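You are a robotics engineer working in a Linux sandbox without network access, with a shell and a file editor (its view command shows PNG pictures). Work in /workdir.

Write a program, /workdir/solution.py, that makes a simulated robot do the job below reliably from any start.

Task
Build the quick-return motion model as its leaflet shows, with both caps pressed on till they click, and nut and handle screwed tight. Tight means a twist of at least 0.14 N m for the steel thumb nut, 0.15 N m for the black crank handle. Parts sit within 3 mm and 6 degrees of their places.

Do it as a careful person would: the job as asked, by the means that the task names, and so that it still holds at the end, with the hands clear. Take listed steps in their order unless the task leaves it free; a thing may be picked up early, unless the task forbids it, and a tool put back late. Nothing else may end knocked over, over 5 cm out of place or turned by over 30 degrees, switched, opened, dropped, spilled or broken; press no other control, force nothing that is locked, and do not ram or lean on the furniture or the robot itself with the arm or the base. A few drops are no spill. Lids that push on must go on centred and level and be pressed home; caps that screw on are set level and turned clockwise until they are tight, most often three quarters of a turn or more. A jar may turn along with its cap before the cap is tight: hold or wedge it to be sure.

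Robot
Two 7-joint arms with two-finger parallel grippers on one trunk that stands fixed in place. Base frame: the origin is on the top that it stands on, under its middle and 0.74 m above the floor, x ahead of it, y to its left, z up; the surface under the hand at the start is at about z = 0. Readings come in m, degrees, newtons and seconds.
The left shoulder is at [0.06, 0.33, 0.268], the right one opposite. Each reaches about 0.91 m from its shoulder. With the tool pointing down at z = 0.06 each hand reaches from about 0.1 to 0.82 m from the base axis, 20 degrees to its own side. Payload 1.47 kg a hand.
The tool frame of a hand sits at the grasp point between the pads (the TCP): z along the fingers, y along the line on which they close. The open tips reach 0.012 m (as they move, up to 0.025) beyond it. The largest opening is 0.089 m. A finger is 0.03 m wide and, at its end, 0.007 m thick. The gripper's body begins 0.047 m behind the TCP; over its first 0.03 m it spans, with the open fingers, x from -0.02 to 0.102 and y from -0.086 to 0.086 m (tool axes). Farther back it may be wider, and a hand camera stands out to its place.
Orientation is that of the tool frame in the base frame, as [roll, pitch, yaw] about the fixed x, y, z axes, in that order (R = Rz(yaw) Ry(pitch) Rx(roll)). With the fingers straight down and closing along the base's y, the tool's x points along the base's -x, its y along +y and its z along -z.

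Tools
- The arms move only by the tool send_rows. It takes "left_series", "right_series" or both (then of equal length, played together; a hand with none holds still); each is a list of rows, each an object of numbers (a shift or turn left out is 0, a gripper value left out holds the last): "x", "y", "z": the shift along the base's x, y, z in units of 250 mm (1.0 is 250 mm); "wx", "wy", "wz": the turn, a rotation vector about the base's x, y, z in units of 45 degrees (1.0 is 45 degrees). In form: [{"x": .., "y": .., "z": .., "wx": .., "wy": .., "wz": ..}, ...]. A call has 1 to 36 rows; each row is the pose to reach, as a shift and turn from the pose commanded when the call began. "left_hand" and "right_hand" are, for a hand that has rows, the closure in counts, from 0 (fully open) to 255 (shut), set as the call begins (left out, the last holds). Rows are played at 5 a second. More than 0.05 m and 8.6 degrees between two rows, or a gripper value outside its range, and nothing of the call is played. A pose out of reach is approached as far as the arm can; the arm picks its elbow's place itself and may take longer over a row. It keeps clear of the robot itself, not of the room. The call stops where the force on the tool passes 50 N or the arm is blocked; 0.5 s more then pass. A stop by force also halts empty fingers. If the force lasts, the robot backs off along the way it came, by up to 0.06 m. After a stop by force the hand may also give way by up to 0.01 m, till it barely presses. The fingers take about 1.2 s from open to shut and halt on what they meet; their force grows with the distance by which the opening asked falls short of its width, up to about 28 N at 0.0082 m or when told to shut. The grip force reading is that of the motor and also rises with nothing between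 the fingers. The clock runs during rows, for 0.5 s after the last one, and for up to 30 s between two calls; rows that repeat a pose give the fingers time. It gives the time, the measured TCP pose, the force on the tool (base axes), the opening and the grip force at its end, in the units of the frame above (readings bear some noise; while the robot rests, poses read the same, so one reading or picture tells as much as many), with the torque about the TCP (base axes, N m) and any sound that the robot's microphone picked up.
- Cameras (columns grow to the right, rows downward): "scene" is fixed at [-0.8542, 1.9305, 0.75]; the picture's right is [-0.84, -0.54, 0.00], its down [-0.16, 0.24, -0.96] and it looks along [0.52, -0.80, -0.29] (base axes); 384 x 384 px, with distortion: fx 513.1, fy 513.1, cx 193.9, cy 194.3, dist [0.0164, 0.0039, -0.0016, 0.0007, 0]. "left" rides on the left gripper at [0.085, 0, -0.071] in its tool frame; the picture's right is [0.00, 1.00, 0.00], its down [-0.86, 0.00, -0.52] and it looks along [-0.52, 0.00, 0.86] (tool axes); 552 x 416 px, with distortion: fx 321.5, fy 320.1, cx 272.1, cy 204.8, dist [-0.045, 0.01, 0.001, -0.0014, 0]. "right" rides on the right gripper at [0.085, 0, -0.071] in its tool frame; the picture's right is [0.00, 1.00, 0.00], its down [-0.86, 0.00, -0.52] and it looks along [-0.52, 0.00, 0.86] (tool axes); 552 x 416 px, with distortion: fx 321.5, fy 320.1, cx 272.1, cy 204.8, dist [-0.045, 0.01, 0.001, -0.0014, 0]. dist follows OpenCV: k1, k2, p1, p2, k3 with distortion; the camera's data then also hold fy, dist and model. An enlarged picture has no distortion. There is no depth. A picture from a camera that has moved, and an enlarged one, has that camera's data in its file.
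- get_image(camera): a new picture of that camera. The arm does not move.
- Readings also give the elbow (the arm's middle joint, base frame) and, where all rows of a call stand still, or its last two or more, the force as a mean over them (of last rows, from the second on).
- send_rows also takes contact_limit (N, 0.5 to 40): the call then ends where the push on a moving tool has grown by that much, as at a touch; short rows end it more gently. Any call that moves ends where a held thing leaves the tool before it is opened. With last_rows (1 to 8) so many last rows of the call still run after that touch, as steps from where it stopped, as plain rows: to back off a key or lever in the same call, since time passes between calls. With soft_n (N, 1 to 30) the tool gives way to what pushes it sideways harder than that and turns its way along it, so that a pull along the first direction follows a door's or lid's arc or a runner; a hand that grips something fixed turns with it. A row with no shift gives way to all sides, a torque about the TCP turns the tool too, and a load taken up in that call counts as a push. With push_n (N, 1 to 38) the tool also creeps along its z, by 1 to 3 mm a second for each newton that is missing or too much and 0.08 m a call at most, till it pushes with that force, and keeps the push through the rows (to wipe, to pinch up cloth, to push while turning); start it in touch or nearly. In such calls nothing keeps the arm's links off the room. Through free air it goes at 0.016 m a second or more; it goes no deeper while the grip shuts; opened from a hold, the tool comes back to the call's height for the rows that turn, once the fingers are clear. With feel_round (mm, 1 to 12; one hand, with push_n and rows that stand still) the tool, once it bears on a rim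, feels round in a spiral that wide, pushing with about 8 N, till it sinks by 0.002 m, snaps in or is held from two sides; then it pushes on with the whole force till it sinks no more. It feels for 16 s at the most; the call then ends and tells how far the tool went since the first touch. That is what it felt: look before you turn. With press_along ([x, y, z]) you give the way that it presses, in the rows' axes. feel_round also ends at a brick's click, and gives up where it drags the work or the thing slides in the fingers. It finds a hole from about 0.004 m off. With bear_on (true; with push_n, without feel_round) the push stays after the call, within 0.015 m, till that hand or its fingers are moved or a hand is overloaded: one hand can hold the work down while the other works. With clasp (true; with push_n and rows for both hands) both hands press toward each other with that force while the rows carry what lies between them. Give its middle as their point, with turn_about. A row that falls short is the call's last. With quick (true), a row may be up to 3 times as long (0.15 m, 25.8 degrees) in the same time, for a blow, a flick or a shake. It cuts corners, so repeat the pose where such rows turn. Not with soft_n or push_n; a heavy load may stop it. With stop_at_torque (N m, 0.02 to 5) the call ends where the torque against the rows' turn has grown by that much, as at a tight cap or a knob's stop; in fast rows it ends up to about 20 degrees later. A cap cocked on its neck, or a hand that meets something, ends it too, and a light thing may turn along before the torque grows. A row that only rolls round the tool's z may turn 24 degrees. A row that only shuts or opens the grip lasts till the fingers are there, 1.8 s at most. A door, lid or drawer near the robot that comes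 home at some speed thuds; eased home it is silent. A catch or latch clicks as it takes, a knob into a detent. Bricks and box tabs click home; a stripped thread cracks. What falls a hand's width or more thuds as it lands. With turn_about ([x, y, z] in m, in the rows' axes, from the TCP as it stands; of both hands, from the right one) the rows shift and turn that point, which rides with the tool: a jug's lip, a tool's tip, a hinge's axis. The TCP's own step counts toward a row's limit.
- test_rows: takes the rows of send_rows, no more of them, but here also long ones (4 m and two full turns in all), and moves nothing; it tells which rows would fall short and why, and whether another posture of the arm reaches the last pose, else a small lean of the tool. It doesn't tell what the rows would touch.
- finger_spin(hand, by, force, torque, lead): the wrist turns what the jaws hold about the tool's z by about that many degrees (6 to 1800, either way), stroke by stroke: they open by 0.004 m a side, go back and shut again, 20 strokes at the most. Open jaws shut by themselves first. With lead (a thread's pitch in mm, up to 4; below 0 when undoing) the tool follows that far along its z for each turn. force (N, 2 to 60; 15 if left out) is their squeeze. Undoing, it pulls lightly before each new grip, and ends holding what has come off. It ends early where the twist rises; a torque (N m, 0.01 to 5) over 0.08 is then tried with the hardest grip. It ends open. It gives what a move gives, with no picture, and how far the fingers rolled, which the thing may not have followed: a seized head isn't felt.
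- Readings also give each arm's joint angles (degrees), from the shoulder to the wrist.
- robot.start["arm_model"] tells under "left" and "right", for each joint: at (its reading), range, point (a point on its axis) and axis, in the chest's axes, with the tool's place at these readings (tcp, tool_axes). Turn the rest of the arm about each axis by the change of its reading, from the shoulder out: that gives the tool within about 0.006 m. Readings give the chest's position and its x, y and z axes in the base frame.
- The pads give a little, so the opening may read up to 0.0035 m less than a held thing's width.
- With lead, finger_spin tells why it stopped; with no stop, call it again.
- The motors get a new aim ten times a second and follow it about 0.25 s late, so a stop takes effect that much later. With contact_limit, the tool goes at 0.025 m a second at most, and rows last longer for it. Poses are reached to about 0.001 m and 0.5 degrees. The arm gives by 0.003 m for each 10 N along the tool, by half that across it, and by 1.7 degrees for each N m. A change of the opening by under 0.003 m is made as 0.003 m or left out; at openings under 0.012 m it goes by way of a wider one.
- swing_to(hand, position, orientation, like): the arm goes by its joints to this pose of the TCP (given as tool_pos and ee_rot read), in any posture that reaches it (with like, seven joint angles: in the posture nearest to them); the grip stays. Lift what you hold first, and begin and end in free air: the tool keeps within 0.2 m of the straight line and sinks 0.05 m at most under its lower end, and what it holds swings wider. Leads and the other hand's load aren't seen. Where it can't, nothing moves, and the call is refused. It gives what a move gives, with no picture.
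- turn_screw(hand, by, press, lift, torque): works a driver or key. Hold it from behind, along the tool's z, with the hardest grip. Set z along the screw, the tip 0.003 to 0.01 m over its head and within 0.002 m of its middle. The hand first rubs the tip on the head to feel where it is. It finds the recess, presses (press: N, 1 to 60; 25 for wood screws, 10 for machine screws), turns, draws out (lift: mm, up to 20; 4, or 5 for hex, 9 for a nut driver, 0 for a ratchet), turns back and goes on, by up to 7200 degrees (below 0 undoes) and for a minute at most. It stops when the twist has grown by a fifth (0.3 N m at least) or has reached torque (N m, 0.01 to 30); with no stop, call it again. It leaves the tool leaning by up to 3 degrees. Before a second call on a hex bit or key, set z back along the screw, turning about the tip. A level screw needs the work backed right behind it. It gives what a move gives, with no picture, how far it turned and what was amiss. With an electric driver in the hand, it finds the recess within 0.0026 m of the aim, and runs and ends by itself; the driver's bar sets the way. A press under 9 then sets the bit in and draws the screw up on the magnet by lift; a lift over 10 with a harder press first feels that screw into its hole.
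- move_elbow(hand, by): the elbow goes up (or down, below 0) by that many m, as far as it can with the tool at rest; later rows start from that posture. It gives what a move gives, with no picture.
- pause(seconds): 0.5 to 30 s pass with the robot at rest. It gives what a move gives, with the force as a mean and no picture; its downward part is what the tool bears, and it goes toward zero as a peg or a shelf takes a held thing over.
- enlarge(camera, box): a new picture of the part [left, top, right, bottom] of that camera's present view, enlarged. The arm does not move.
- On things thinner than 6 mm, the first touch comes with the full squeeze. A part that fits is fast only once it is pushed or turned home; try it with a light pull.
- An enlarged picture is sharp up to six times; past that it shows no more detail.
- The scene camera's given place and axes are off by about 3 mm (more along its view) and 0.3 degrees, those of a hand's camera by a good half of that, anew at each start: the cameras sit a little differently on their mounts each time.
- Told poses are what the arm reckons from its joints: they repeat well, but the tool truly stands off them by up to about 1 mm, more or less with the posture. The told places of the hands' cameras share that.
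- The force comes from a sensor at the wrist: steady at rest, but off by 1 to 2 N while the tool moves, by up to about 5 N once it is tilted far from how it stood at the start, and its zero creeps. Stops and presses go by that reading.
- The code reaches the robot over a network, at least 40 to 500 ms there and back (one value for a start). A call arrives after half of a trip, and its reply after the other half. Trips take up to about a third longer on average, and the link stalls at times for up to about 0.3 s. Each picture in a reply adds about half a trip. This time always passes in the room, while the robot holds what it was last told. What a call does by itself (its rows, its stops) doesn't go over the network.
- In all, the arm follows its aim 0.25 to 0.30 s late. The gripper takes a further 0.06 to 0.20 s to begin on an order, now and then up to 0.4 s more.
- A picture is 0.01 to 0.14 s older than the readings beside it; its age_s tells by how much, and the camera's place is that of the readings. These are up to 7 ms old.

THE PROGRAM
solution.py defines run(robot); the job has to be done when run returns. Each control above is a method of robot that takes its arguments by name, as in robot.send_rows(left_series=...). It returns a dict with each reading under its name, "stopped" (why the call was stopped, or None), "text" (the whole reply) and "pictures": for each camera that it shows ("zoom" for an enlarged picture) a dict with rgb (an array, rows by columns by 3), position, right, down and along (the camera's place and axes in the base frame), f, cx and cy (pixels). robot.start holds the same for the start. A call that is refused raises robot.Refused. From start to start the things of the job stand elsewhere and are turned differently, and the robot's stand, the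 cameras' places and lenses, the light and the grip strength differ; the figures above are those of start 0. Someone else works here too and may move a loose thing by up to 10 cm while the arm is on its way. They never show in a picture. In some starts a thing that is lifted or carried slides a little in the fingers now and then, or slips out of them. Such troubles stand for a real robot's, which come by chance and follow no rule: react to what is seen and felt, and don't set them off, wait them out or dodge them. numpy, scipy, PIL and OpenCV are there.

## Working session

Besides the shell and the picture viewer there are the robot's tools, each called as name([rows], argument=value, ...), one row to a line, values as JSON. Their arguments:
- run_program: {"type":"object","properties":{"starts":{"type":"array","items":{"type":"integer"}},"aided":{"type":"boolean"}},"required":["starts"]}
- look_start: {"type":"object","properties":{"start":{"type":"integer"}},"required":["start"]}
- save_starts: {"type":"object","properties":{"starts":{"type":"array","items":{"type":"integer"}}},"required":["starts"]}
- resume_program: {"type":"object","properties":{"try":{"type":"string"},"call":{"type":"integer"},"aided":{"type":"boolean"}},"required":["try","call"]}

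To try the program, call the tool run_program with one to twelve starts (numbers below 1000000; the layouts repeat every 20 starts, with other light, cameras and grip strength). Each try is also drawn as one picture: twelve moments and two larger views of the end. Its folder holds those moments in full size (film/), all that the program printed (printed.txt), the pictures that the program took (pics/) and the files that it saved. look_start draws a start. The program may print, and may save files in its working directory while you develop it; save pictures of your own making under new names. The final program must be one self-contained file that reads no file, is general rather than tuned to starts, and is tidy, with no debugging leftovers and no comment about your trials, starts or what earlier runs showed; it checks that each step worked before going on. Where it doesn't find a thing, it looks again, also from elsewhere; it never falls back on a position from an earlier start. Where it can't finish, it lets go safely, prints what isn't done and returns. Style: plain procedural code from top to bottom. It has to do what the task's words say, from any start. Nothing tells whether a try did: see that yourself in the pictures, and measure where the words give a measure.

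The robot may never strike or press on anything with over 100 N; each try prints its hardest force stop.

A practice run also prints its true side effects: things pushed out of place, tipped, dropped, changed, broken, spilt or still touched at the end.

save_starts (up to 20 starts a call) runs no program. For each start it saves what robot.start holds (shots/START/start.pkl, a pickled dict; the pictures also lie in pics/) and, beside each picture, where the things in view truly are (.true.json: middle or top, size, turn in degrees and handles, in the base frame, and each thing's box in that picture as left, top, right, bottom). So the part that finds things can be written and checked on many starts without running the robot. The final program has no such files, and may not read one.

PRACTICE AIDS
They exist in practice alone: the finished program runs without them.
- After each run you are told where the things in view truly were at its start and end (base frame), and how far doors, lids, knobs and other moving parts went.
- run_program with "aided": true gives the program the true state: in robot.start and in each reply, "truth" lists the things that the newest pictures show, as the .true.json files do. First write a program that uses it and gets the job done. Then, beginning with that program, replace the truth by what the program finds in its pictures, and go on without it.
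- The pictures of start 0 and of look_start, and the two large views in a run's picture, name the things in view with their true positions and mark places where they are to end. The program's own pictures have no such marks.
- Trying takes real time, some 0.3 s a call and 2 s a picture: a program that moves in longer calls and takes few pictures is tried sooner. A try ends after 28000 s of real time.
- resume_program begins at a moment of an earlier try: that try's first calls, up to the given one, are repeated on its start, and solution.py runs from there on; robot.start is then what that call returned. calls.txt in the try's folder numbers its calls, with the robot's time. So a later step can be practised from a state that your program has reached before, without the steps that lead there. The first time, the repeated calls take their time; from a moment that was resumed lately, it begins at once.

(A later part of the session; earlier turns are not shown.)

```bash
cd /workdir; cat src/30*; cat src/35*
```

```text
# ---------------------------------------------------------------- fitting shapes to pictures

TO_OPPONENT = np.array([[0.3, 0.45, 0.25], [0.8, -0.8, 0.0], [0.4, 0.4, -0.8]], np.float32)


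def make_view(rgb, camera, focal, centre, free=None):
    """A pinhole picture. camera is its pose (right, down, along); free marks the pixels that show the scene."""
    return Record(rgb=rgb, camera=camera, focal=focal, centre=np.array(centre, float), slopes={}, likeness={},
                  free=np.ones(rgb.shape[:2], np.uint8) if free is None else free, covers=[], coarse=None)


def project(view, points):
    local = (points - view.camera[:3, 3]) @ view.camera[:3, :3]
    depth = np.maximum(local[..., 2], 1.0)
    return view.centre + view.focal * local[..., :2] / depth[..., None], depth


def sample(image, pixels):
    grid = pixels.astype(np.float32)
    if grid.ndim == 2:
        return sample(image, grid[:, None])[:, 0]
    return cv2.remap(image, grid, None, cv2.INTER_LINEAR, borderMode=cv2.BORDER_CONSTANT, borderValue=0)


def slopes(view, level):
    """Gradients of brightness and two colour differences, and the brightness, on a picture halved level times."""
    if level not in view.slopes:
        image = view.rgb.astype(np.float32) @ TO_OPPONENT.T
        for _ in range(level):
            image = cv2.pyrDown(image)
        image = cv2.GaussianBlur(image, (0, 0), 0.8 if level == 0 else 0.5)
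        view.slopes[level] = (cv2.Scharr(image, -1, 1, 0) / 32, cv2.Scharr(image, -1, 0, 1) / 32,
                              cv2.GaussianBlur(image[..., 0], (0, 0), 2.0))
    return view.slopes[level]


def hidden(model, points, eye):
    """Which points of the model's own frame lie behind the model as seen from the eye."""
    sight = unit(eye - points)
    limits = (model.bounds[:, None] - points) / np.where(np.abs(sight) < 1e-6, 1e-6, sight)
    enter, leave = np.maximum(limits.min(0).max(1), 0.4), limits.max(0).min(1)
    found = enter < leave
    reach = enter[found, None] + (leave - enter)[found, None] * np.linspace(0.03, 0.98, 20) ** 1.5
    found[found] = inside(model.bodies, points[found, None] + sight[found, None] * reach[..., None], -0.1).any(1)
    return found


def visible(model, frame, view, points, others):
    """Which points of the model's frame show in the view, past the model itself and the other things."""
    world = place(frame, points)
    pixels = project(view, world)[0]
    shown = sample(view.free, pixels) > 0 if len(points) else np.zeros(0, bool)
    for cover, where in [(model, frame), *view.covers, *others]:
        back = inverse(where)
        shown[shown] = ~hidden(cover, place(back, world[shown]), place(back, view.camera[:3, 3]))
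    return shown


def edges_in_view(model, frame, view, others=(), most=500):
    """The numbers of the edge points that show, and which of them are on the outline."""
    sight = place(inverse(frame), view.camera[:3, 3]) - model.edge
    a, b = (sight * model.face_a).sum(1) > 0, (sight * model.face_b).sum(1) > 0
    end_on = np.abs((unit(sight) * model.tangent).sum(1)) > 0.97
    index = np.flatnonzero(((a != b) | (a & model.crease)) & ~end_on)
    index = index[sample(view.free, project(view, place(frame, model.edge[index]))[0]) > 0] if len(index) else index
    index = index[::1 + len(index) // (2 * most)]
    lifted = model.edge[index] + 0.15 * unit(model.face_a[index] + model.face_b[index])
    index = index[visible(model, frame, view, lifted, others)]
    return index, (a != b)[index]


def match_edges(model, frame, view, index, reach):
    """Looks across each edge point for the picture's nearest clear edge, up to about reach mm away."""
    points = place(frame, model.edge[index])
    pixels, depth = project(view, points)
    run = project(view, points + 0.1 * model.tangent[index] @ frame[:3, :3].T)[0] - pixels
    along = unit(run)
    across = along @ [[0, -1], [1, 0]]
    scale = view.focal / np.median(depth)
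    level = int(np.clip(np.log2(max(reach * scale / 4, 1)), 0, 3))
    span = max(reach * scale / 2 ** level, 2.0)
    offsets = np.arange(-np.ceil(span) - 1, np.ceil(span) + 1.1, 1.0)
    grid = pixels[:, None] / 2 ** level + offsets[:, None] * across[:, None]
    gx, gy, bright = slopes(view, level)
    gx, gy = sample(gx, grid), sample(gy, grid)
    normal, tangent = across.astype(np.float32)[:, None, None], along.astype(np.float32)[:, None, None]
    crossing = np.linalg.norm(gx * normal[..., 0] + gy * normal[..., 1], axis=2)
    running = np.linalg.norm(gx * tangent[..., 0] + gy * tangent[..., 1], axis=2)
    floor = 1.2 + 0.012 * sample(bright, pixels / 2 ** level)[:, None]
    clear = np.maximum(crossing - 1.5 * running - 0.3 * floor, 0)
    clear = clear / (clear + floor)
    peak = (crossing[:, 1:-1] >= crossing[:, :-2]) & (crossing[:, 1:-1] > crossing[:, 2:])
    merit = peak * clear[:, 1:-1] * np.exp(-0.5 * (offsets[1:-1] / (0.7 * span)) ** 2)
    rows, best = np.arange(len(index)), merit.argmax(1) + 1
    left, mid, right = crossing[rows, best - 1], crossing[rows, best], crossing[rows, best + 1]
    fine = np.clip(0.5 * (left - right) / np.minimum(left - 2 * mid + right, -1e-6), -0.5, 0.5)
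    sight = (pixels - view.centre) / view.focal
    direction = np.c_[across, -(across * sight).sum(1)] @ view.camera[:3, :3].T
    return Record(points=points, direction=direction, clear=clear[rows, best] * (merit.max(1) > 0),
                  miss=(offsets[best] + fine) * 2 ** level * depth / view.focal, scale=scale,
                  length=model.length[index] * np.linalg.norm(run, axis=1) * depth / view.focal * 10)


def belief(frame, shifts, turns, axes=np.eye(3)):
    """What is known of a pose beforehand: its spreads along and about the given axes."""
    both = np.kron(np.eye(2), axes)
    return frame, both @ np.diag(np.r_[shifts, np.radians(turns)] ** -2.0) @ both.T


def refine(model, frame, views, reaches, others=(), prior=None):
    """Moves the pose till the model's edges lie on the pictures' edges, looking less far at each round."""
    for reach in reaches:
        shown = [(view, *edges_in_view(model, frame, view, others)) for view in views]
        for _ in range(3):
            centre = place(frame, model.centre)
            rows, misses, weights = [np.zeros((0, 6))], [[]], [[]]
            for view, index, outline in shown:
                if len(index) > 5:
                    m = match_edges(model, frame, view, index, reach)
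                    rows.append(np.c_[m.direction, np.cross(m.points - centre, m.direction)])
                    misses.append(m.miss)
                    weights.append(m.clear * np.minimum(m.length, 1.0) * np.where(outline, 1.0, 0.6))
            rows, misses, weights = np.vstack(rows), np.concatenate(misses), np.concatenate(weights)
            stiffness, pull = np.diag([0.02] * 3 + [0.02 * model.radius ** 2] * 3), np.zeros(6)
            if prior is not None:
                held = prior[1] * (0.1 + 0.25 * reach) ** 2
                stiffness = stiffness + held
                pull = held @ np.r_[place(prior[0], model.centre) - centre,
                                    Rotation.from_matrix(prior[0][:3, :3] @ frame[:3, :3].T).as_rotvec()]
            step = np.zeros(6)
            for softness in (0.6, 0.35, 0.25):
                robust = weights / (1 + ((misses - rows @ step) / (softness * reach)) ** 2) ** 2
                step = np.linalg.solve(rows.T * robust @ rows + stiffness, rows.T * robust @ misses + pull)
            frame = shifted(turned_about(frame, centre, Rotation.from_rotvec(step[3:]).as_matrix()), step[:3])
            if np.linalg.norm(step[:3]) + model.radius * np.linalg.norm(step[3:]) < 0.08 * reach:
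                break
    return frame
# ---------------------------------------------------------------- finding things in pictures

HUES = {"red": (1.0, -0.08, 16), "orange": (0.55, -0.6, 16), "yellow": (0.13, -0.75, 15), "brass": (0.2, -0.9, 15),
        "green": (-0.5, -0.42, 25), "blue": (-0.38, 0.42, 25), "sky": (-0.14, 0.14, 35), "wood": (0.2, -0.27, 22)}
DIRECTIONS = 8


def ramp(values, low, high):
    return np.clip((values - low) / (high - low), 0, 1)


def coarse(view):
    """The view at about a pixel a millimetre, with maps of its colours and of its edges by direction."""
    if view.coarse is None:
        ratio = min(1.0, (1.1 if view.distance > 300 else 1.8) * view.distance / view.focal)
        rgb = cv2.resize(view.rgb.astype(np.float32), None, fx=ratio, fy=ratio, interpolation=cv2.INTER_AREA)
        free = cv2.resize(view.free * 255, rgb.shape[1::-1], interpolation=cv2.INTER_AREA) == 255
        small = make_view(rgb, view.camera, view.focal * ratio, (view.centre + 0.5) * ratio - 0.5, free.astype(np.uint8))
        small.scale = small.focal / view.distance
        logs = np.log(np.maximum(rgb, 0) + 5)
        small.chroma = logs[..., [0, 2]] - logs[..., 1:2]
        ground = cv2.resize(np.uint8(np.clip(rgb[..., 1], 0, 255)), None, fx=0.25, fy=0.25, interpolation=cv2.INTER_AREA)
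        ground = cv2.resize(cv2.medianBlur(ground, int(7 * small.scale) * 2 + 1), rgb.shape[1::-1])
        small.lightness = (rgb[..., 1] + 5) / (ground + np.float32(5))
        gx, gy, bright = slopes(small, 0)
        xx, xy, yy = (gx * gx).sum(2), (gx * gy).sum(2), (gy * gy).sum(2)
        strength, angle = np.sqrt(xx + yy), np.arctan2(2 * xy, xx - yy) / 2
        sharp = np.maximum(strength - 0.6 * cv2.blur(strength, (9, 9)) - 0.3, 0)
        sharp = free * sharp / (sharp + 1 + 0.015 * bright)
        layers = [np.uint8(255 * sharp * ramp(np.abs(np.cos(angle - np.pi * i / DIRECTIONS)), 0.8, 0.95))
                  for i in range(DIRECTIONS)]
        small.edges = np.array([cv2.GaussianBlur(cv2.dilate(layer, np.ones((3, 3))), (0, 0), 0.8) for layer in layers])
        small.sharp, small.open, small.slopes, small.rgb = np.uint8(255 * sharp), small.free.copy(), None, None
        view.coarse = small
    return view.coarse


def likeness(small, colour):
    """How much each pixel of a coarse view looks like the colour, from 0 to 255."""
    if colour not in small.likeness:
        depth = np.hypot(small.chroma[..., 0], small.chroma[..., 1])
        if colour in HUES:
            red, blue, spread = HUES[colour]
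            usual = float(np.hypot(red, blue))
            cosine = (small.chroma[..., 0] * red + small.chroma[..., 1] * blue) / (depth * usual + 1e-6)
            like = ramp(cosine, *np.cos(np.radians([1.6 * spread, 0.7 * spread])).tolist())
            like *= ramp(depth / usual, *((0.55, 0.75) if colour == "blue" else (0.3, 0.6)))
            like *= ramp(depth / usual, 2.2, 1.7) if colour in ("sky", "wood") else 1
        else:
            like = ramp(depth, 0.2, 0.09)
            like *= ramp(small.lightness, 0.85, 1.25) if colour == "white" else 1
            like = (0.5 + 0.5 * like) * ramp(depth, 0.3, 0.2) * ramp(small.lightness, 1.05, 0.7) if colour == "black" else like
        small.likeness[colour] = np.uint8(255 * like * small.open)
    return small.likeness[colour]


def draw_evenly(weights, count):
    """For each row of weights, the numbers of count entries, spread evenly by weight."""
    totals = np.cumsum(weights + 1e-9, axis=1, dtype=float)
    rows = np.arange(len(weights))[:, None]
    marks = np.searchsorted((totals / totals[:, -1:] + rows).ravel(), rows + (np.arange(count) + 0.5) / count)
    return marks - rows * weights.shape[1]


def match_outlines(model, rotations, small, centre, shifts):
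    """How well the model fits, for each rotation (rows) and each shift in pixels from the centre (columns)."""
    sight = unit(small.camera[:3, 3] - centre) @ rotations
    a, b = sight @ model.face_a.T > 0, sight @ model.face_b.T > 0
    across = np.sqrt(np.maximum(1 - (sight @ model.tangent.T) ** 2, 0))
    rim = draw_evenly(((a != b) + 0.3 * (a & b & model.crease)) * across * model.length, 48)
    skin = np.flatnonzero(model.coloured)[::1 + model.coloured.sum() // 400]
    skin = skin[draw_evenly(np.maximum(sight @ model.normal[skin].T, 0), 20)]
    outward = model.face_a[rim] + model.face_b[rim]
    outward = unit(outward - sight[:, None] * (outward * sight[:, None]).sum(2, keepdims=True))
    edge, ahead, inner, outer = [project(small, centre + (points - model.centre) @ rotations.transpose(0, 2, 1))[0]
                                 for points in (model.edge[rim], model.edge[rim] + model.tangent[rim], model.skin[skin],
                                                (model.edge[rim] + 3.5 * outward)[:, ::3])]
    run = ahead - edge
    layer = np.round(np.arctan2(run[..., 0], -run[..., 1]) / np.pi * DIRECTIONS).astype(int) % DIRECTIONS
    low = np.floor(np.minimum(edge.min((0, 1)), outer.min((0, 1))) + shifts.min(0)).astype(int) - 9
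    size = np.ceil(np.maximum(edge.max((0, 1)), outer.max((0, 1))) + shifts.max(0)).astype(int) + 9 - low
    maps = np.array([cv2.warpAffine(image, np.c_[np.eye(2), -low], size.tolist(), flags=cv2.INTER_NEAREST)
                     for image in (*small.edges, likeness(small, model.colour))]).ravel()
    steps = np.round(shifts).astype(int) @ (1, size[0])
    merit = np.zeros((len(rotations), len(shifts)), np.float32)
    for pixels, layers, weight in ((edge, layer, 1.0), (inner, DIRECTIONS, 0.5), (outer, DIRECTIONS, -0.2)):
        for cells in (np.round(pixels - low).astype(int) @ (1, size[0]) + layers * size.prod()).T:
            merit += maps[cells[:, None] + steps] * np.float32(weight / 255 / pixels.shape[1])
    return merit


def onto_level(view, pixels, level):
    """The points at the given height that show at the pixels."""
    rays = np.c_[(pixels - view.centre) / view.focal, np.ones(len(pixels))] @ view.camera[:3, :3].T
    return view.camera[:3, 3] + rays * ((level - view.camera[2, 3]) / np.minimum(rays[:, 2], -1e-3))[:, None]


def likely_spots(kind, small, level, region):
    """Pixels where the middle of such a thing may be, in groups that are seen from nearly the same side."""
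    model = kind.model
    window = (int(small.scale * np.clip(model.radius, 7, 30)) | 1,) * 2
    likely = cv2.blur(likeness(small, model.colour), window) > (25 if model.colour in HUES else 50)
    if kind.slab is None:
        likely &= cv2.dilate(small.edges.max(0), np.ones(window)) > 75
    stride = int(small.scale * (2.2 if kind.slab is None else 4.5))
    pixels = np.argwhere(likely[::stride, ::stride])[:, ::-1] * stride
    points = onto_level(small, pixels, level)
    wanted = region(points)
    pixels, points = pixels[wanted], points[wanted]
    cells = np.floor(pixels / (small.focal * (0.25 if kind.slab is None else 0.6))) @ (1, 100)
    return [(pixels[cells == cell], points[cells == cell]) for cell in np.unique(cells)]


def resting_turns(kind, rest):
    spins = kind.spins if abs(rest[2, 2]) > 0.5 else 1
    count = 1 if spins == 0 else int(np.clip(1.4 * kind.model.radius, 24, 240) / spins)
    return np.array([turn(Z, 360 / max(spins, 1) * i / count) @ rest for i in range(count)])


def rough_poses(kind, view, floor, region):
    """The best matches of the thing as it may rest on the floor: rows of (merit, pose, view)."""
    small, model, found = coarse(view), kind.model, []
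    for rest in kind.rests:
        rotations, level = resting_turns(kind, rest), floor - ((kind.cloud - model.centre) @ rest[2]).min()
        for pixels, points in likely_spots(kind, small, level, region):
            centre = points.mean(0)
            merit = match_outlines(model, rotations, small, centre, pixels - project(small, centre)[0])
            best = merit.max(0)
            for _ in range(3):
                spot = best.argmax()
                rotation = rotations[merit[:, spot].argmax()]
                found.append((best[spot], pose(points[spot] - rotation @ model.centre, rotation), view))
                best[np.linalg.norm(points - points[spot], axis=1) < 12] = -1
    return found


def best_tilt(kind, frame, view):
    """The best match among poses that are tilted, turned and shifted a little from the given one."""
    small, model = coarse(view), kind.model
    half = np.diff(model.bounds, axis=0)[0] / 2
    limits = np.minimum(np.array([18, 20, 6]) / np.array([max(half[1:]), max(half[::2]), max(half[:2])]), 0.8)
    draws = np.random.default_rng(0).uniform(-1, 1, (700, 3))
    draws = np.vstack([np.zeros(3), draws[np.linalg.norm(draws[:, :2], axis=1) < 1] * (1, 1, kind.spins > 0)])
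    rotations = frame[:3, :3] @ Rotation.from_rotvec(draws * limits).as_matrix()
    shifts = np.array(list(itertools.product(range(-4, 5), repeat=2))) * round(small.scale)
    centre = place(frame, model.centre)
    merit = match_outlines(model, rotations, small, centre, shifts)
    merit -= 0.06 * np.linalg.norm(draws[:, :2], axis=1, keepdims=True)
    row, column = np.unravel_index(merit.argmax(), merit.shape)
    centre = onto_level(small, project(small, centre)[0] + shifts[[column]], centre[2])[0]
    return merit.max(), pose(centre - rotations[row] @ model.centre, rotations[row])


def cover_of(small, points, grow):
    """The pixels of a coarse view on which the points fall, with the gaps between them closed."""
    cover = np.zeros(small.free.shape, np.uint8)
    pixels = np.round(project(small, points)[0]).astype(int)
    pixels = pixels[((pixels >= 0) & (pixels < cover.shape[::-1])).all(1)]
    cover[pixels[:, 1], pixels[:, 0]] = 1
    return cv2.dilate(cover, np.ones((int(2 * grow * small.scale) | 1,) * 2)) > 0


def explain(views, thing):
    """Takes a thing that has been found out of the maps in which the others are sought."""
    points = np.vstack([thing.kind.model.edge, thing.kind.model.skin])
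    if thing.kind.slab is not None:
        points = points[points[:, 2] > thing.kind.slab[1, 2] + 0.1]
    for small in map(coarse, views):
        cover = cover_of(small, place(thing.pose, points), 1.2)
        small.edges[:, cover] //= 3
        small.open[cover] = 0
        small.likeness.clear()


def support(model, frame, views, others=()):
    """How well the pictures bear the pose out, from 0 to 1: by edges all round and by colour."""
    total, weights, colours, seen = 0.0, 1e-3, [[]], 0.0
    for view in views:
        index, outline = edges_in_view(model, frame, view, others)
        if len(index) < 6:
            continue
        small, m = coarse(view), match_edges(model, frame, view, index, 0.6)
        rim = project(small, m.points)[0]
        met = m.clear * np.exp(-0.5 * (m.miss / (0.25 + 0.6 / m.scale)) ** 2) * (0.4 + 0.6 * sample(small.open, rim))
        lengths = m.length * np.where(outline, 1.0, 0.4)
        outward = (model.face_a[index] + model.face_b[index]) @ frame[:3, :3].T
        out = m.direction * np.sign((m.direction * outward).sum(1, keepdims=True)) @ view.camera[:3, :3]
        sector = (np.arctan2(out[:, 1], out[:, 0]) / np.pi * 4 + 4).astype(int) % 8
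        shares = lengths / (np.bincount(sector, lengths)[sector] + 3) ** 0.65
        total, weights = total + met @ shares, weights + shares.sum()
        facing = ((place(inverse(frame), view.camera[:3, 3]) - model.skin) * model.normal).sum(1) > 0
        skin = np.flatnonzero(facing & model.coloured)
        skin = skin[::1 + len(skin) // 200]
        skin = skin[visible(model, frame, view, model.skin[skin], others)]
        if len(skin):
            colours.append(sample(likeness(small, model.colour), project(small, place(frame, model.skin[skin]))[0]) / 255)
            seen = max(seen, sample(view.free, project(view, place(frame, model.edge[::7]))[0]).mean())
    colours = np.concatenate(colours)
    fit = Record(edges=total / weights, colour=colours.mean() if len(colours) else 0.0, seen=seen)
    fit.score = fit.edges * (0.4 + 0.6 * ramp(fit.colour, 0, 0.6)) * ramp(seen, 0, 0.6)
    return fit


def same_pose(kind, a, b, distance, angle):
    if np.linalg.norm(place(a, kind.model.centre) - place(b, kind.model.centre)) > distance:
        return False
    return min(turn_size((a @ alike)[:3, :3] @ b[:3, :3].T) for alike in kind.alike) < angle


def floor_under(things, points):
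    """The height of the table or of the board under each point."""
    heights = np.zeros(len(points))
    for thing in things:
        if thing.kind.slab is not None:
            over = (np.abs(place(inverse(thing.pose), points)[:, :2]) < thing.kind.slab[1, :2] - 1).all(1)
            heights[over] = thing.kind.slab[1, 2]
    return heights


def height_over_floor(things, kind, frame):
    points = place(frame, kind.cloud)
    return (points[:, 2] - floor_under(things, points)).min()


def dropped(things, kind, frame, view):
    """The pose moved along the line of sight till the thing touches the table or a board."""
    sight = place(frame, kind.model.centre) - view.camera[:3, 3]
    for _ in range(2):
        frame = shifted(frame, -sight / sight[2] * height_over_floor(things, kind, frame))
    return frame


def fitted(things, kind, frame, view, views, lean):
    """A rough pose from one view, fitted to all the views and scored; lean is how much it may tilt."""
    frame = dropped(things, kind, frame, view)
    frame = refine(kind.model, frame, [view], (3, 1.5), prior=belief(frame, (9, 9, 0.3), (lean, lean, 20)))
    frame, sight = dropped(things, kind, frame, view), view.camera[:3, 3] - place(frame, kind.model.centre)
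    prior, found = belief(frame, (9, 9, 0.5 if kind.fixed else 2), (lean, lean, 20)), []
    for lift in (0, 9) if len(views) > 1 and not kind.fixed else (0,):
        frame = refine(kind.model, shifted(prior[0], lift * sight / sight[2]), views, (3, 1.5, 0.8, 0.5), prior=prior)
        fit = support(kind.model, frame, views)
        height = height_over_floor(things, kind, frame)
        fit.score *= ramp(height, -12, -2.5) * (0.7 + 0.3 * ramp(height, 20, 11)) * (0.93 if lean > 1 else 1)
        fit.score *= 0.85 if frame[2, 2] < 0 and not kind.flips else 1
        found.append(Record(kind=kind, pose=frame, fit=fit, placed=False))
    return max(found, key=lambda thing: thing.fit.score)


def candidates(things, kind, views, region, count):
    """Poses of such a thing that the pictures suggest, fitted and scored, best first."""
    floor = 0 if kind.slab is not None else TRAY_TOP
    rough = sorted([row for view in views for row in rough_poses(kind, view, floor, region)], key=lambda row: -row[0])
    kept = []
    for row in rough:
        if row[0] > 0.6 * rough[0][0] and len(kept) < count and \
                not any(same_pose(kind, row[1], other[1], max(10, kind.model.radius / 3), 40) for other in kept):
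            kept.append(row)
    found = []
    for merit, frame, view in kept:
        near = [other for other in views if sample(other.free, project(other, place(frame, kind.cloud[::50]))[0]).any()]
        found.append(fitted(things, kind, frame, view, near, 0.3))
        if not kind.fixed:
            better, frame = best_tilt(kind, frame, view)
            if better > 0.8 * rough[0][0]:
                found.append(fitted(things, kind, frame, view, near, 20))
    return sorted(found, key=lambda thing: -thing.fit.score)


def fittings_of(tray, views):
    """The wooden rests and the pin holder of a parts board, in the arrangement that the pictures show."""
    def woodenness(fittings):
        tops = np.vstack([place(thing.pose, thing.kind.cloud[thing.kind.cloud[:, 2] > 9]) for thing in fittings])
        return np.max([sample(likeness(small, "wood"), project(small, tops)[0]) for small in map(coarse, views)], 0).mean()

    return max(([Record(kind=kind, pose=tray.pose @ alike @ pose((*at, TRAY_TOP)), placed=False) for kind, at in fittings]
                for fittings in TRAY_FITTINGS for alike in TRAY.alike), key=woodenness)


def find_leaflet(views, middle):
    """The pose of the middle of the leaflet's front foot, from its foot line and the lower ends of its sides."""
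    upward, half = turn(Y, LEAFLET_LEAN) @ Z, LEAFLET_WIDTH / 2
    foot = np.linspace(-half, half, 28)[:, None] * Y
    sides = np.array([side * half * Y + height * upward for side in (-1, 1) for height in range(6, 60, 9)])
    points, runs = np.vstack([foot, sides]), np.vstack([np.tile(Y, (len(foot), 1)), np.tile(upward, (len(sides), 1))])

    def merit(frame, shifts):
        met = np.zeros((len(shifts), len(points)))
        for small in map(coarse, views):
            world = place(frame, points) + shifts[:, None]
            pixels = project(small, world)[0]
            run = project(small, world + runs @ frame[:3, :3].T)[0] - pixels
            layer = np.round(np.arctan2(run[..., 0], -run[..., 1]) / np.pi * DIRECTIONS).astype(int) % DIRECTIONS
            cells = np.clip(np.round(pixels), 0, np.array(small.free.shape[::-1]) - 1).astype(int)
            met = np.maximum(met, small.edges[layer, cells[..., 1], cells[..., 0]])
        return met.mean(1) - 0.3 * shifts[:, 0]

    frame = pose((560, middle, 0))
    for turns, ahead, aside in ((range(-12, 13), range(-70, 70, 2), range(-200, 201, 40)),
                                ((-0.5, 0, 0.5), range(-12, 5), range(-60, 61, 2))):
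        shifts = np.array(list(itertools.product(ahead, aside, [0])), float)
        frames = [frame @ pose(axes=turn(Z, angle)) for angle in turns]
        merits = np.array([merit(turned, shifts @ turned[:3, :3].T) for turned in frames])
        row, column = np.unravel_index(merits.argmax(), merits.shape)
        frame = frames[row] @ pose(shifts[column])
    return frame
```

```bash
cd /workdir; cat src/40* src/45* src/50*
```

```text
# ---------------------------------------------------------------- the arms and the room

OPEN = 88.9
LENS = np.array([85.0, 0.0, -70.5])
SIGHT = unit([-0.517, 0.0, 0.856])
CORNERS = np.array(list(itertools.product((False, True), repeat=3)))


def pointing_down(yaw, lean=0.0):
    """Tool axes with the camera on the side given by yaw; a positive lean turns the camera's view downward."""
    return turn(Z, yaw) @ turn(Y, -lean) @ np.diag([1.0, -1.0, -1.0])


def finger_tip(width):
    """How far the finger tips reach beyond the tool point at this opening."""
    return np.sqrt(55.0 ** 2 - (width / 2 - 9) ** 2) - 29.5


@functools.cache
def hand_boxes(width):
    """The hand as boxes (low corner, high corner) in the tool's frame; the first two are the pads."""
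    tip, gap = finger_tip(width), width / 2
    finger = [[(-15.5, gap, tip - 40), (15.5, gap + 7, tip)],
              [(-8, gap + 7, tip - 42), (8, gap + 14, tip - 9)],
              [(-14, gap, tip - 55), (14, gap + 22, tip - 39)],
              [(-7, 30, -88), (7, 62 + 0.3 * width, tip - 52)]]
    boxes = [np.sort(np.array(box, float) * (1, side, 1), axis=0) for box in finger for side in (1, -1)]
    return np.array(boxes + [[(-25, -52, -80), (25, 52, -46)], [(-38, -52, -175), (38, 52, -80)],
                             [(-56, -17, -119), (-28, 17, -81)], [(76, -13, -99), (112, 13, -63)],
                             [(30, -6, -124), (80, 6, -86)]])


def box_corners(boxes):
    return np.where(CORNERS, boxes[..., 1:, :], boxes[..., :1, :])


def box_gaps(boxes, points):
    """The distance from each point to the nearest box; negative inside one."""
    beyond = np.maximum(boxes[:, None, 0] - points, points - boxes[:, None, 1])
    return (np.linalg.norm(np.maximum(beyond, 0), axis=2) + np.minimum(beyond.max(2), 0)).min(0)


def new_hand(name, start):
    chain, chest = start["arm_model"][name], np.array(start["chest position"]) * 1000
    return Record(name=name, zero=np.array(chain["at"]), limits=np.array(chain["range"]), axes=unit(chain["axis"]),
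                  points=np.array(chain["point"]) * 1000 + chest, outward=1 if name == "left" else -1,
                  home=pose(np.array(chain["tcp"]) * 1000 + chest,
                            Rotation.from_matrix(np.transpose(chain["tool_axes"])).as_matrix()),
                  focal=start["pictures"][name]["f"],
                  centre=(start["pictures"][name]["cx"], start["pictures"][name]["cy"]), load=None, tint=np.ones(3),
                  calibrated=False,
                  mount=pose(LENS, np.c_[Y, np.cross(SIGHT, Y), SIGHT]))


def other_hand(cell, hand):
    return cell.hands[hand is cell.hands[0]]


def take_readings(cell, reply):
    for hand in cell.hands:
        hand.tool = pose(np.array(reply[hand.name + "_tool_pos"]) * 1000,
                         Rotation.from_euler("xyz", reply[hand.name + "_ee_rot"], degrees=True).as_matrix())
        hand.joints = np.array(reply[hand.name + "_joint angles"])
        hand.width = reply[hand.name + "_gripper_width"] * 1000
        hand.force = np.array(reply[hand.name + "_contact_force"])
        hand.moment = np.array(reply[hand.name + "_moment"])
    return reply


def arm_chain(hand, joints):
    """The tool's pose, and a point on and the direction of each joint's axis."""
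    links = np.tile(np.eye(4), (7, 1, 1))
    links[:, :3, :3] = turn(hand.axes, joints - hand.zero)
    links[:, :3, 3] = hand.points - np.einsum("kij,kj->ki", links[:, :3, :3], hand.points)
    links = np.array(list(itertools.accumulate(links, np.matmul)))
    return (links[-1] @ hand.home, np.einsum("kij,kj->ki", links[:, :3, :3], hand.points) + links[:, :3, 3],
            np.einsum("kij,kj->ki", links[:, :3, :3], hand.axes))


def posture(hand, goal, twist=0.0, near=None, slack=6.0):
    """Joint angles that reach the goal with the upper arm twisted as given, slack within their limits, or None."""
    if near is None:
        bearing = -hand.outward * heading(place(goal, (0, 0, -247)) - hand.points[0])
        roll = bearing + hand.outward * heading(goal[:3, 0] - goal[:3, 2] * goal[2, 0])
        near = np.array([bearing - 0.8 * twist, 0, twist, 110, 0, 70, roll])
    joints, moving = np.array(near, float), [0, 1, 3, 4, 5, 6]
    for _ in range(16):
        tool, points, axes = arm_chain(hand, joints)
        miss = np.append(goal[:3, 3] - tool[:3, 3], 300 * cv2.Rodrigues(goal[:3, :3] @ tool[:3, :3].T)[0])
        if np.linalg.norm(miss) < 0.3:
            joints = (joints + 180) % 360 - 180
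            room = np.minimum(joints - hand.limits[:, 0], hand.limits[:, 1] - joints)
            return joints if room.min() > slack else None
        effect = np.vstack([np.einsum("kij,kj->ik", cross_matrix(axes), tool[:3, 3] - points), 300 * axes.T])[:, moving]
        step = np.degrees(np.linalg.solve(effect.T @ effect + 60 * np.eye(6), effect.T @ miss))
        joints[moving] += step / max(1, np.abs(step).max() / 25)
    return None


def arm_balls(hand, joints):
    """Centres and radii of balls that fill the arm from the shoulder to the gripper, and the tool's pose."""
    tool, points, _ = arm_chain(hand, joints)
    spine = np.array([points[1], points[2], points[3], points[4], points[6], place(tool, (0, 0, -110))])
    centres, index, _ = spread(spine[:-1], spine[1:], 40)
    return centres, np.array([85.0, 80.0, 80.0, 60.0, 52.0])[index], tool


def hand_points(hand, tool, width):
    """Corners of the hand and points of what it holds."""
    points = box_corners(hand_boxes(round(width))).reshape(-1, 3)
    if hand.load is not None:
        points = np.vstack([points, place(hand.in_hand, hand.load.kind.cloud[::25])])
    return place(tool, points)


def room_gap(cell, hand, joints, width):
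    """How far the arm stays from the table, the walls, the shelf, the mast, the leaflet and the other arm's base."""
    centres, radii, tool = arm_balls(hand, joints)
    extras = hand_points(hand, tool, width)
    points, sizes = np.vstack([centres, extras]), np.r_[radii, np.zeros(len(extras))]
    fixtures = np.array([[(735, -2e3, -9), (2e3, 2e3, 2e3)], [(-2e3, -2e3, -9), (2e3, cell.wall, 2e3)],
                         [(490, -2e3, 640), (2e3, 2e3, 2e3)], [(-110, -50, -9), (55, 50, 85)],
                         [(-110, -30, 85), (75, 30, 130)], [(-220, -25, 130), (10, 25, 900)]])
    leaflet = np.array([[(0, -cell.leaflet_reach, 0), (150, cell.leaflet_reach, 300)]])
    gaps = np.minimum(box_gaps(fixtures, points),
                      box_gaps(leaflet, place(inverse(cell.leaflet @ pose(axes=turn(Y, LEAFLET_LEAN))), points)))
    feet = np.array([arm.points[0] * (1, 1, 0) + (0, 0, z) for arm in cell.hands for z in range(20, 280, 40)])
    own = np.linalg.norm(points[len(centres) - 4:, None] - feet, axis=2).min(1) - 52 - sizes[len(centres) - 4:]
    shoulder = np.linalg.norm(points - other_hand(cell, hand).points[0], axis=1) - 120
    return min((np.minimum(gaps, shoulder) - sizes).min(), own.min(), (centres[:, 2] - radii).min() - 20)


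def arms_gap(hand, joints, other, other_joints):
    """How far the two arms, and what they hold, stay from each other."""
    balls = []
    for arm, angles in ((hand, joints), (other, other_joints)):
        centres, radii, tool = arm_balls(arm, angles)
        extras = hand_points(arm, tool, arm.width)[::3]
        balls.append((np.vstack([centres, extras]), np.r_[radii, np.full(len(extras), 12.0)]))
    (mine, my_radii), (theirs, their_radii) = balls
    return (np.linalg.norm(mine[:, None] - theirs, axis=2) - my_radii[:, None] - their_radii).min()


def reach(cell, hand, goal, width, margin=6.0, spare=0.0):
    """Joint angles for the goal that keep the margin from the room and let the wrist turn by spare, or None."""
    if np.linalg.norm(place(goal, (0, 0, -247)) - hand.points[0]) > 720:
        return None
    close = np.linalg.norm(goal[:3, 3] - hand.tool[:3, 3]) < 160 and turn_size(goal[:3, :3] @ hand.tool[:3, :3].T) < 25
    for twist in [None] * int(close) + [0, 35, -35, 70, -70]:
        joints = posture(hand, goal, near=hand.joints) if twist is None else posture(hand, goal, twist)
        if joints is not None and abs(joints[6]) < 171 - spare and room_gap(cell, hand, joints, width) > margin:
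            return joints
    return None


def rows_along(poses, origin):
    """Poses as rows of send_rows: shifts and turns from the origin."""
    rows = []
    for frame in poses:
        shift = (frame[:3, 3] - origin[:3, 3]) / 250
        rotation = Rotation.from_matrix(frame[:3, :3] @ origin[:3, :3].T).as_rotvec(degrees=True) / 45
        rows.append(dict(zip(("x", "y", "z", "wx", "wy", "wz"), map(float, np.r_[shift, rotation]))))
    return rows


def between(first, last, share):
    rotation = Rotation.from_matrix(last[:3, :3] @ first[:3, :3].T).as_rotvec()
    return pose(first[:3, 3] + share * (last[:3, 3] - first[:3, 3]),
                Rotation.from_rotvec(share * rotation).as_matrix() @ first[:3, :3])


def move(cell, hand, goal, step=30.0, width=None, rest=0, **options):
    """Moves the tool in a straight line, step mm a row; the fingers go to the width as it starts."""
    origin = hand.tool
    count = max(np.linalg.norm(goal[:3, 3] - origin[:3, 3]) / step, turn_size(goal[:3, :3] @ origin[:3, :3].T) / 7)
    count = int(np.clip(np.ceil(count), 1, 36 - rest))
    rows = rows_along([between(origin, goal, (i + 1) / count) for i in range(count)] + [goal] * rest, origin)
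    if width is not None:
        options[hand.name + "_hand"] = int(np.clip(round(255 * (1 - width / OPEN)), 0, 255))
    return take_readings(cell, cell.robot.send_rows(**{hand.name + "_series": rows}, **options))


def set_fingers(cell, hand, width):
    return move(cell, hand, hand.tool, width=width)


def swing(cell, hand, goal, joints):
    angles = Rotation.from_matrix(goal[:3, :3]).as_euler("xyz", degrees=True)
    return take_readings(cell, cell.robot.swing_to(hand=hand.name, position=(goal[:3, 3] / 1000).tolist(),
                                                   orientation=angles.tolist(), like=joints.tolist()))
# ---------------------------------------------------------------- getting about

CRUISE = 110.0
PARKING = ((400, 340, 320), (350, 500, 320), (220, 620, 320), (330, 340, 440), (60, 700, 330), (470, 400, 420))


def standing(cell):
    """The things whose place is known and that no hand holds."""
    return [thing for thing in cell.things if thing.pose is not None and all(thing is not h.load for h in cell.hands)]


def surroundings(things, near=None):
    """What a hand must not touch, all or near a point: points on the things, and the boards as slabs."""
    points = np.vstack([np.zeros((0, 3))] + [place(thing.pose, thing.kind.cloud) for thing in things])
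    return Record(points=points if near is None else points[np.linalg.norm(points - near, axis=1) < 190],
                  slabs=[(inverse(thing.pose), thing.kind.slab[None]) for thing in things if thing.kind.slab is not None])


def boxes_gap(around, frame, boxes):
    """How far boxes in the frame stay from the table and the surroundings; 10 stands for more."""
    corners = place(frame, box_corners(boxes).reshape(-1, 3))
    gap = min([10.0, corners[:, 2].min()] + [box_gaps(slab, place(back, corners)).min() for back, slab in around.slabs])
    points = place(inverse(frame), around.points[around.points[:, 2] > corners[:, 2].min() - gap])
    for group in (boxes[:6], boxes[6:]):
        if gap > 0 and len(group):
            near = points[((points > group[:, 0].min(0) - gap) & (points < group[:, 1].max(0) + gap)).all(1)]
            gap = min(gap, box_gaps(group, near).min(initial=gap))
    return gap


def hand_gap(around, tool, width, margin=0.0):
    """How far the hand stays from the surroundings when it is grown sideways by the margin."""
    return boxes_gap(around, tool, hand_boxes(round(width)) + np.array([[-margin, -margin, 0], [margin, margin, 0]]))


def is_free(around, hand, tool, margin):
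    """Whether the hand and what it holds keep the margin from the surroundings."""
    if hand.load is not None:
        frame, kind = tool @ hand.in_hand, hand.load.kind
        lowest = place(frame, kind.cloud[::10])[:, 2].min()
        points = place(inverse(frame), around.points[around.points[:, 2] > lowest - margin])
        if lowest < BOARD_TOP + margin or inside(kind.model.bodies, points, 2.9).any():
            return False
    return hand_gap(around, tool, hand.width) > margin


def steps_between(first, last):
    count = 2 + int(np.abs((last - first) * (1, 1, 1, 1, 0.5, 0.5, 0.5)).max() / 3)
    return np.linspace(first, last, count + 1)[1:]


def way_is_clear(cell, hand, around, first, last):
    """Whether the arm can go by its joints from one posture to the other."""
    margin = min(4.0, room_gap(cell, hand, first, hand.width) - 1)
    for joints in steps_between(first, last):
        tool = arm_chain(hand, joints)[0]
        if room_gap(cell, hand, joints, hand.width) < margin or \
                (hand_points(hand, tool, hand.width)[:, 2].min() < 80 and not is_free(around, hand, tool, 3)):
            return False
    return True


def raised(hand, tool, level):
    return shifted(tool, Z * max(0.0, level - hand_points(hand, tool, hand.width)[:, 2].min()))


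def routes(cell, hand, goal, joints):
    """Clear ways to the goal, the most direct first, as lists of (tool pose, joint angles)."""
    around = surroundings(standing(cell))
    middle = (hand.tool[:3, 3] + goal[:3, 3]) / 2
    stations = [pose((x, y, z), pointing_down(yaw)) for x, y, z in ((370, middle[1], 260), (380, 260 * hand.outward, 380))
                for yaw in (0, 70, -70)]
    for vias in [[]] + [via for level in (CRUISE, 200) for via in ([raised(hand, hand.tool, level)],
                        [raised(hand, goal, level)], [raised(hand, hand.tool, level), raised(hand, goal, level)])] + \
            [[raised(hand, hand.tool, 160), station, raised(hand, goal, 160)] for station in stations]:
        way = [(via, reach(cell, hand, via, hand.width)) for via in vias] + [(goal, joints)]
        postures = [hand.joints] + [angles for _, angles in way]
        if all(angles is not None for angles in postures) and \
                all(way_is_clear(cell, hand, around, a, b) for a, b in zip(postures, postures[1:])):
            yield way


def postures_along(hand, way):
    stops = [hand.joints] + [joints for _, joints in way]
    return [joints for a, b in zip(stops, stops[1:]) for joints in steps_between(a, b)[::-2]]


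def make_room(cell, hand, postures):
    """Parks the other arm if it is in the way of these postures; tells whether they are free."""
    other = other_hand(cell, hand)

    def gap(other_joints):
        return min(arms_gap(hand, joints, other, other_joints) for joints in postures)

    if gap(other.joints) > 25:
        return True
    goals = [pose((x, y * other.outward, z), pointing_down(heading((x - 60, (y - 330) * other.outward))))
             for x, y, z in PARKING]
    stops = [(goal, reach(cell, other, goal, other.width, margin=20)) for goal in goals]
    stops = [(min(gap(joints), 70), goal, joints) for goal, joints in stops if joints is not None]
    for room, goal, joints in sorted(stops, key=lambda stop: -stop[0]):
        for way in routes(cell, other, goal, joints) if room > 25 else ():
            if min(arms_gap(other, angles, hand, hand.joints) for angles in postures_along(other, way)) > \
                    min(15, arms_gap(other, other.joints, hand, hand.joints) - 3) and follow(cell, other, way):
                return True
    return False


def follow(cell, hand, way):
    for goal, joints in way:
        try:
            if swing(cell, hand, goal, joints)["stopped"]:
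                return False
        except cell.robot.Refused:
            return False
    return np.linalg.norm(hand.tool[:3, 3] - way[-1][0][:3, 3]) < 5


def travel(cell, hand, goal, joints=None):
    """Takes the tool to the goal through free air; tells whether it got there."""
    joints = reach(cell, hand, goal, hand.width) if joints is None else joints
    if joints is not None:
        for way in routes(cell, hand, goal, joints):
            began = hand.joints
            if make_room(cell, hand, postures_along(hand, way)) and follow(cell, hand, way):
                return True
            if np.abs(hand.joints - began).max() > 1:
                break
    return False




# ---------------------------------------------------------------- taking pictures

PICTURE = np.array([552.0, 416.0])
FINGER_FRAME = pose(axes=np.c_[X, -Z, Y])


def camera_of(hand, tool):
    """The pose of the hand's camera when the tool has the given pose."""
    return tool @ hand.mount


@functools.cache
def finger_model(width):
    """The ends of the fingers, with their outline only, in the frame FINGER_FRAME of the tool."""
    bodies, tip = [], finger_tip(width)
    for side in (1, -1):
        for breadth, short, radius, inner, outer in ((29.4, 1.45, 2.8, 0, 1.93), (32, 0.3, 4, 1.93, 6.83)):
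            low, high = sorted(side * (width / 2 + depth) for depth in (inner, outer))
            bodies.append(solid(rectangle(breadth, 40, radius), [(0, low), (0, high)], "black", (0, 20 + short - tip)))
    model = shape(bodies, 1.0)
    model.length[model.edge[:, 1] > 24 - tip] = 0
    model.crease[:] = False
    return model


def blank_out(view, points, grow):
    """Marks the outline of a convex thing as not showing the scene."""
    pixels, depth = project(view, points)
    if (depth > 20).sum() > 2:
        hull = cv2.convexHull(np.clip(pixels[depth > 20], -2e4, 2e4).astype(np.int32))
        cv2.fillConvexPoly(view.free, hull, 0)
        cv2.polylines(view.free, [hull], True, 0, int(2 * grow * view.focal / np.median(depth[depth > 20])) + 1)


def blank_out_robot(cell, hand, view):
    """Marks what the arms, the hands and the mast hide."""
    ring = np.c_[arc((0, 0), 1, 0, 330, 12), np.zeros(12)]
    for box in hand_boxes(round(hand.width))[:8]:
        blank_out(view, place(hand.tool, box_corners(box)), 1.0)
    if hand.load is not None:
        for body in hand.load.kind.model.bodies:
            rings = [np.c_[body.at + body.corners + grow * body.mitre, np.full(len(body.corners), z)]
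                     for grow, z in body.profile]
            blank_out(view, place(hand.tool @ hand.in_hand, np.vstack(rings)), 1.5)
    for arm in cell.hands:
        foot = arm.points[0] * (1, 1, 0)
        blank_out(view, np.vstack([foot + 64 * ring] + [foot + 55 * ring + z * Z for z in range(10, 280, 30)]), 1)
    other = other_hand(cell, hand)
    for box in hand_boxes(round(other.width)):
        blank_out(view, place(other.tool, box_corners(box)), 4)
    blank_out(view, box_corners(np.array([(-110, -52, 0), (70, 52, 130)], float)), 1)


def enlargement(cell, hand, low, high):
    picture = cell.robot.enlarge(camera=hand.name, box=[*map(float, low), *map(float, high)])["pictures"]["zoom"]
    return make_view(picture["rgb"], camera_of(hand, hand.tool), picture["f"], (picture["cx"], picture["cy"]))


def whole_view(hand, tool):
    return make_view(np.zeros((416, 552), np.uint8), camera_of(hand, tool), hand.focal, hand.centre)


def joined(tiles):
    """Enlargements of one camera's view as one picture, with their exposures matched."""
    first, extent = tiles[0], np.round(tiles[0].centre - tiles[-1].centre).astype(int) + tiles[0].rgb.shape[1::-1]
    total, weight = np.zeros((*extent[::-1], 3), np.float32), np.zeros(extent[::-1], np.float32)
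    for tile in tiles:
        ratio = first.focal / tile.focal
        shift = np.c_[ratio * np.eye(2), first.centre - ratio * tile.centre]
        fade = cv2.distanceTransform(np.pad(np.ones(tile.rgb.shape[:2], np.uint8), 1), cv2.DIST_L1, 3)[1:-1, 1:-1]
        rgb = cv2.warpAffine(tile.rgb.astype(np.float32), shift, extent.tolist(), flags=cv2.INTER_CUBIC,
                             borderMode=cv2.BORDER_REPLICATE)
        fade = cv2.warpAffine(np.minimum(fade, 20), shift, extent.tolist())
        both = (fade > 2) & (weight > 2)
        if both.any():
            rgb *= np.median(total[both][:, 1] / weight[both] / (rgb[both][:, 1] + 0.5))
        total += rgb * fade[..., None]
        weight += fade
    rgb = total / np.maximum(weight, 1e-3)[..., None]
    return make_view(rgb * 128 / np.median(rgb[..., 1]), first.camera, first.focal, first.centre, np.uint8(weight > 0))


def photograph(cell, hand, points, margin, detail):
    """A picture of the points and a margin round them, with at least so many pixels to the millimetre."""
    pixels, depth = project(whole_view(hand, hand.tool), points)
    rim = margin * hand.focal / depth[:, None]
    low, high = np.clip((pixels - rim).min(0), 0, PICTURE - 20), np.clip((pixels + rim).max(0), 20, PICTURE)
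    share = np.clip(min(((high - low) / PICTURE).max(), hand.focal / depth.mean() / detail), 1 / 6, 1)
    size, lap = PICTURE * share, 24 * share
    counts = np.maximum(np.ceil((high - low - lap) / (size - lap) - 0.12), 1).astype(int)
    span = np.minimum(counts * (size - lap) + lap, PICTURE)
    low = np.clip((low + high - span) / 2, 0, PICTURE - span)
    spots = [np.linspace(first, first + extent, count) for first, extent, count in zip(low, span - size, counts)]
    view = joined([enlargement(cell, hand, corner, corner + size) for corner in np.array(list(itertools.product(*spots)))])
    view.rgb, view.distance = np.float16(view.rgb / hand.tint), depth.mean()
    view.free = cv2.erode(view.free, np.ones((7, 7)), borderValue=0)
    return view


def look(cell, hand, points, margin, detail):
    """A picture of points on the table."""
    view = photograph(cell, hand, points, margin, detail)
    blank_out_robot(cell, hand, view)
    return view


def calibrate(hand, view):
    """Learns from a picture of the table and the open fingers how the camera sits and what tint it has."""
    fingers, nominal = finger_model(OPEN), hand.mount
    own = make_view(view.rgb, nominal, view.focal, view.centre, view.free)
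    seen = refine(fingers, FINGER_FRAME, [own], (6, 4, 2, 1), prior=belief(FINGER_FRAME, (5, 5, 5), (0.1, 0.1, 0.1)))
    seen = refine(fingers, seen, [own], (0.5, 0.3, 0.2), prior=belief(FINGER_FRAME, (3, 3, 3), (0.5, 0.5, 0.5)))
    hand.mount = FINGER_FRAME @ inverse(seen) @ nominal
    colours = view.rgb[:len(view.rgb) * 3 // 5:8, ::8].reshape(-1, 3).astype(float) + 5
    warmth = colours[:, 0] / colours[:, 2]
    grey = colours[(warmth > np.percentile(warmth, 55)) & (warmth < np.percentile(warmth, 90))]
    hand.tint = np.median(grey / grey[:, 1:2], axis=0) / (1.02, 1.0, 0.97)
    view.rgb, view.camera, hand.calibrated = np.float16(view.rgb / hand.tint), camera_of(hand, hand.tool), True
```

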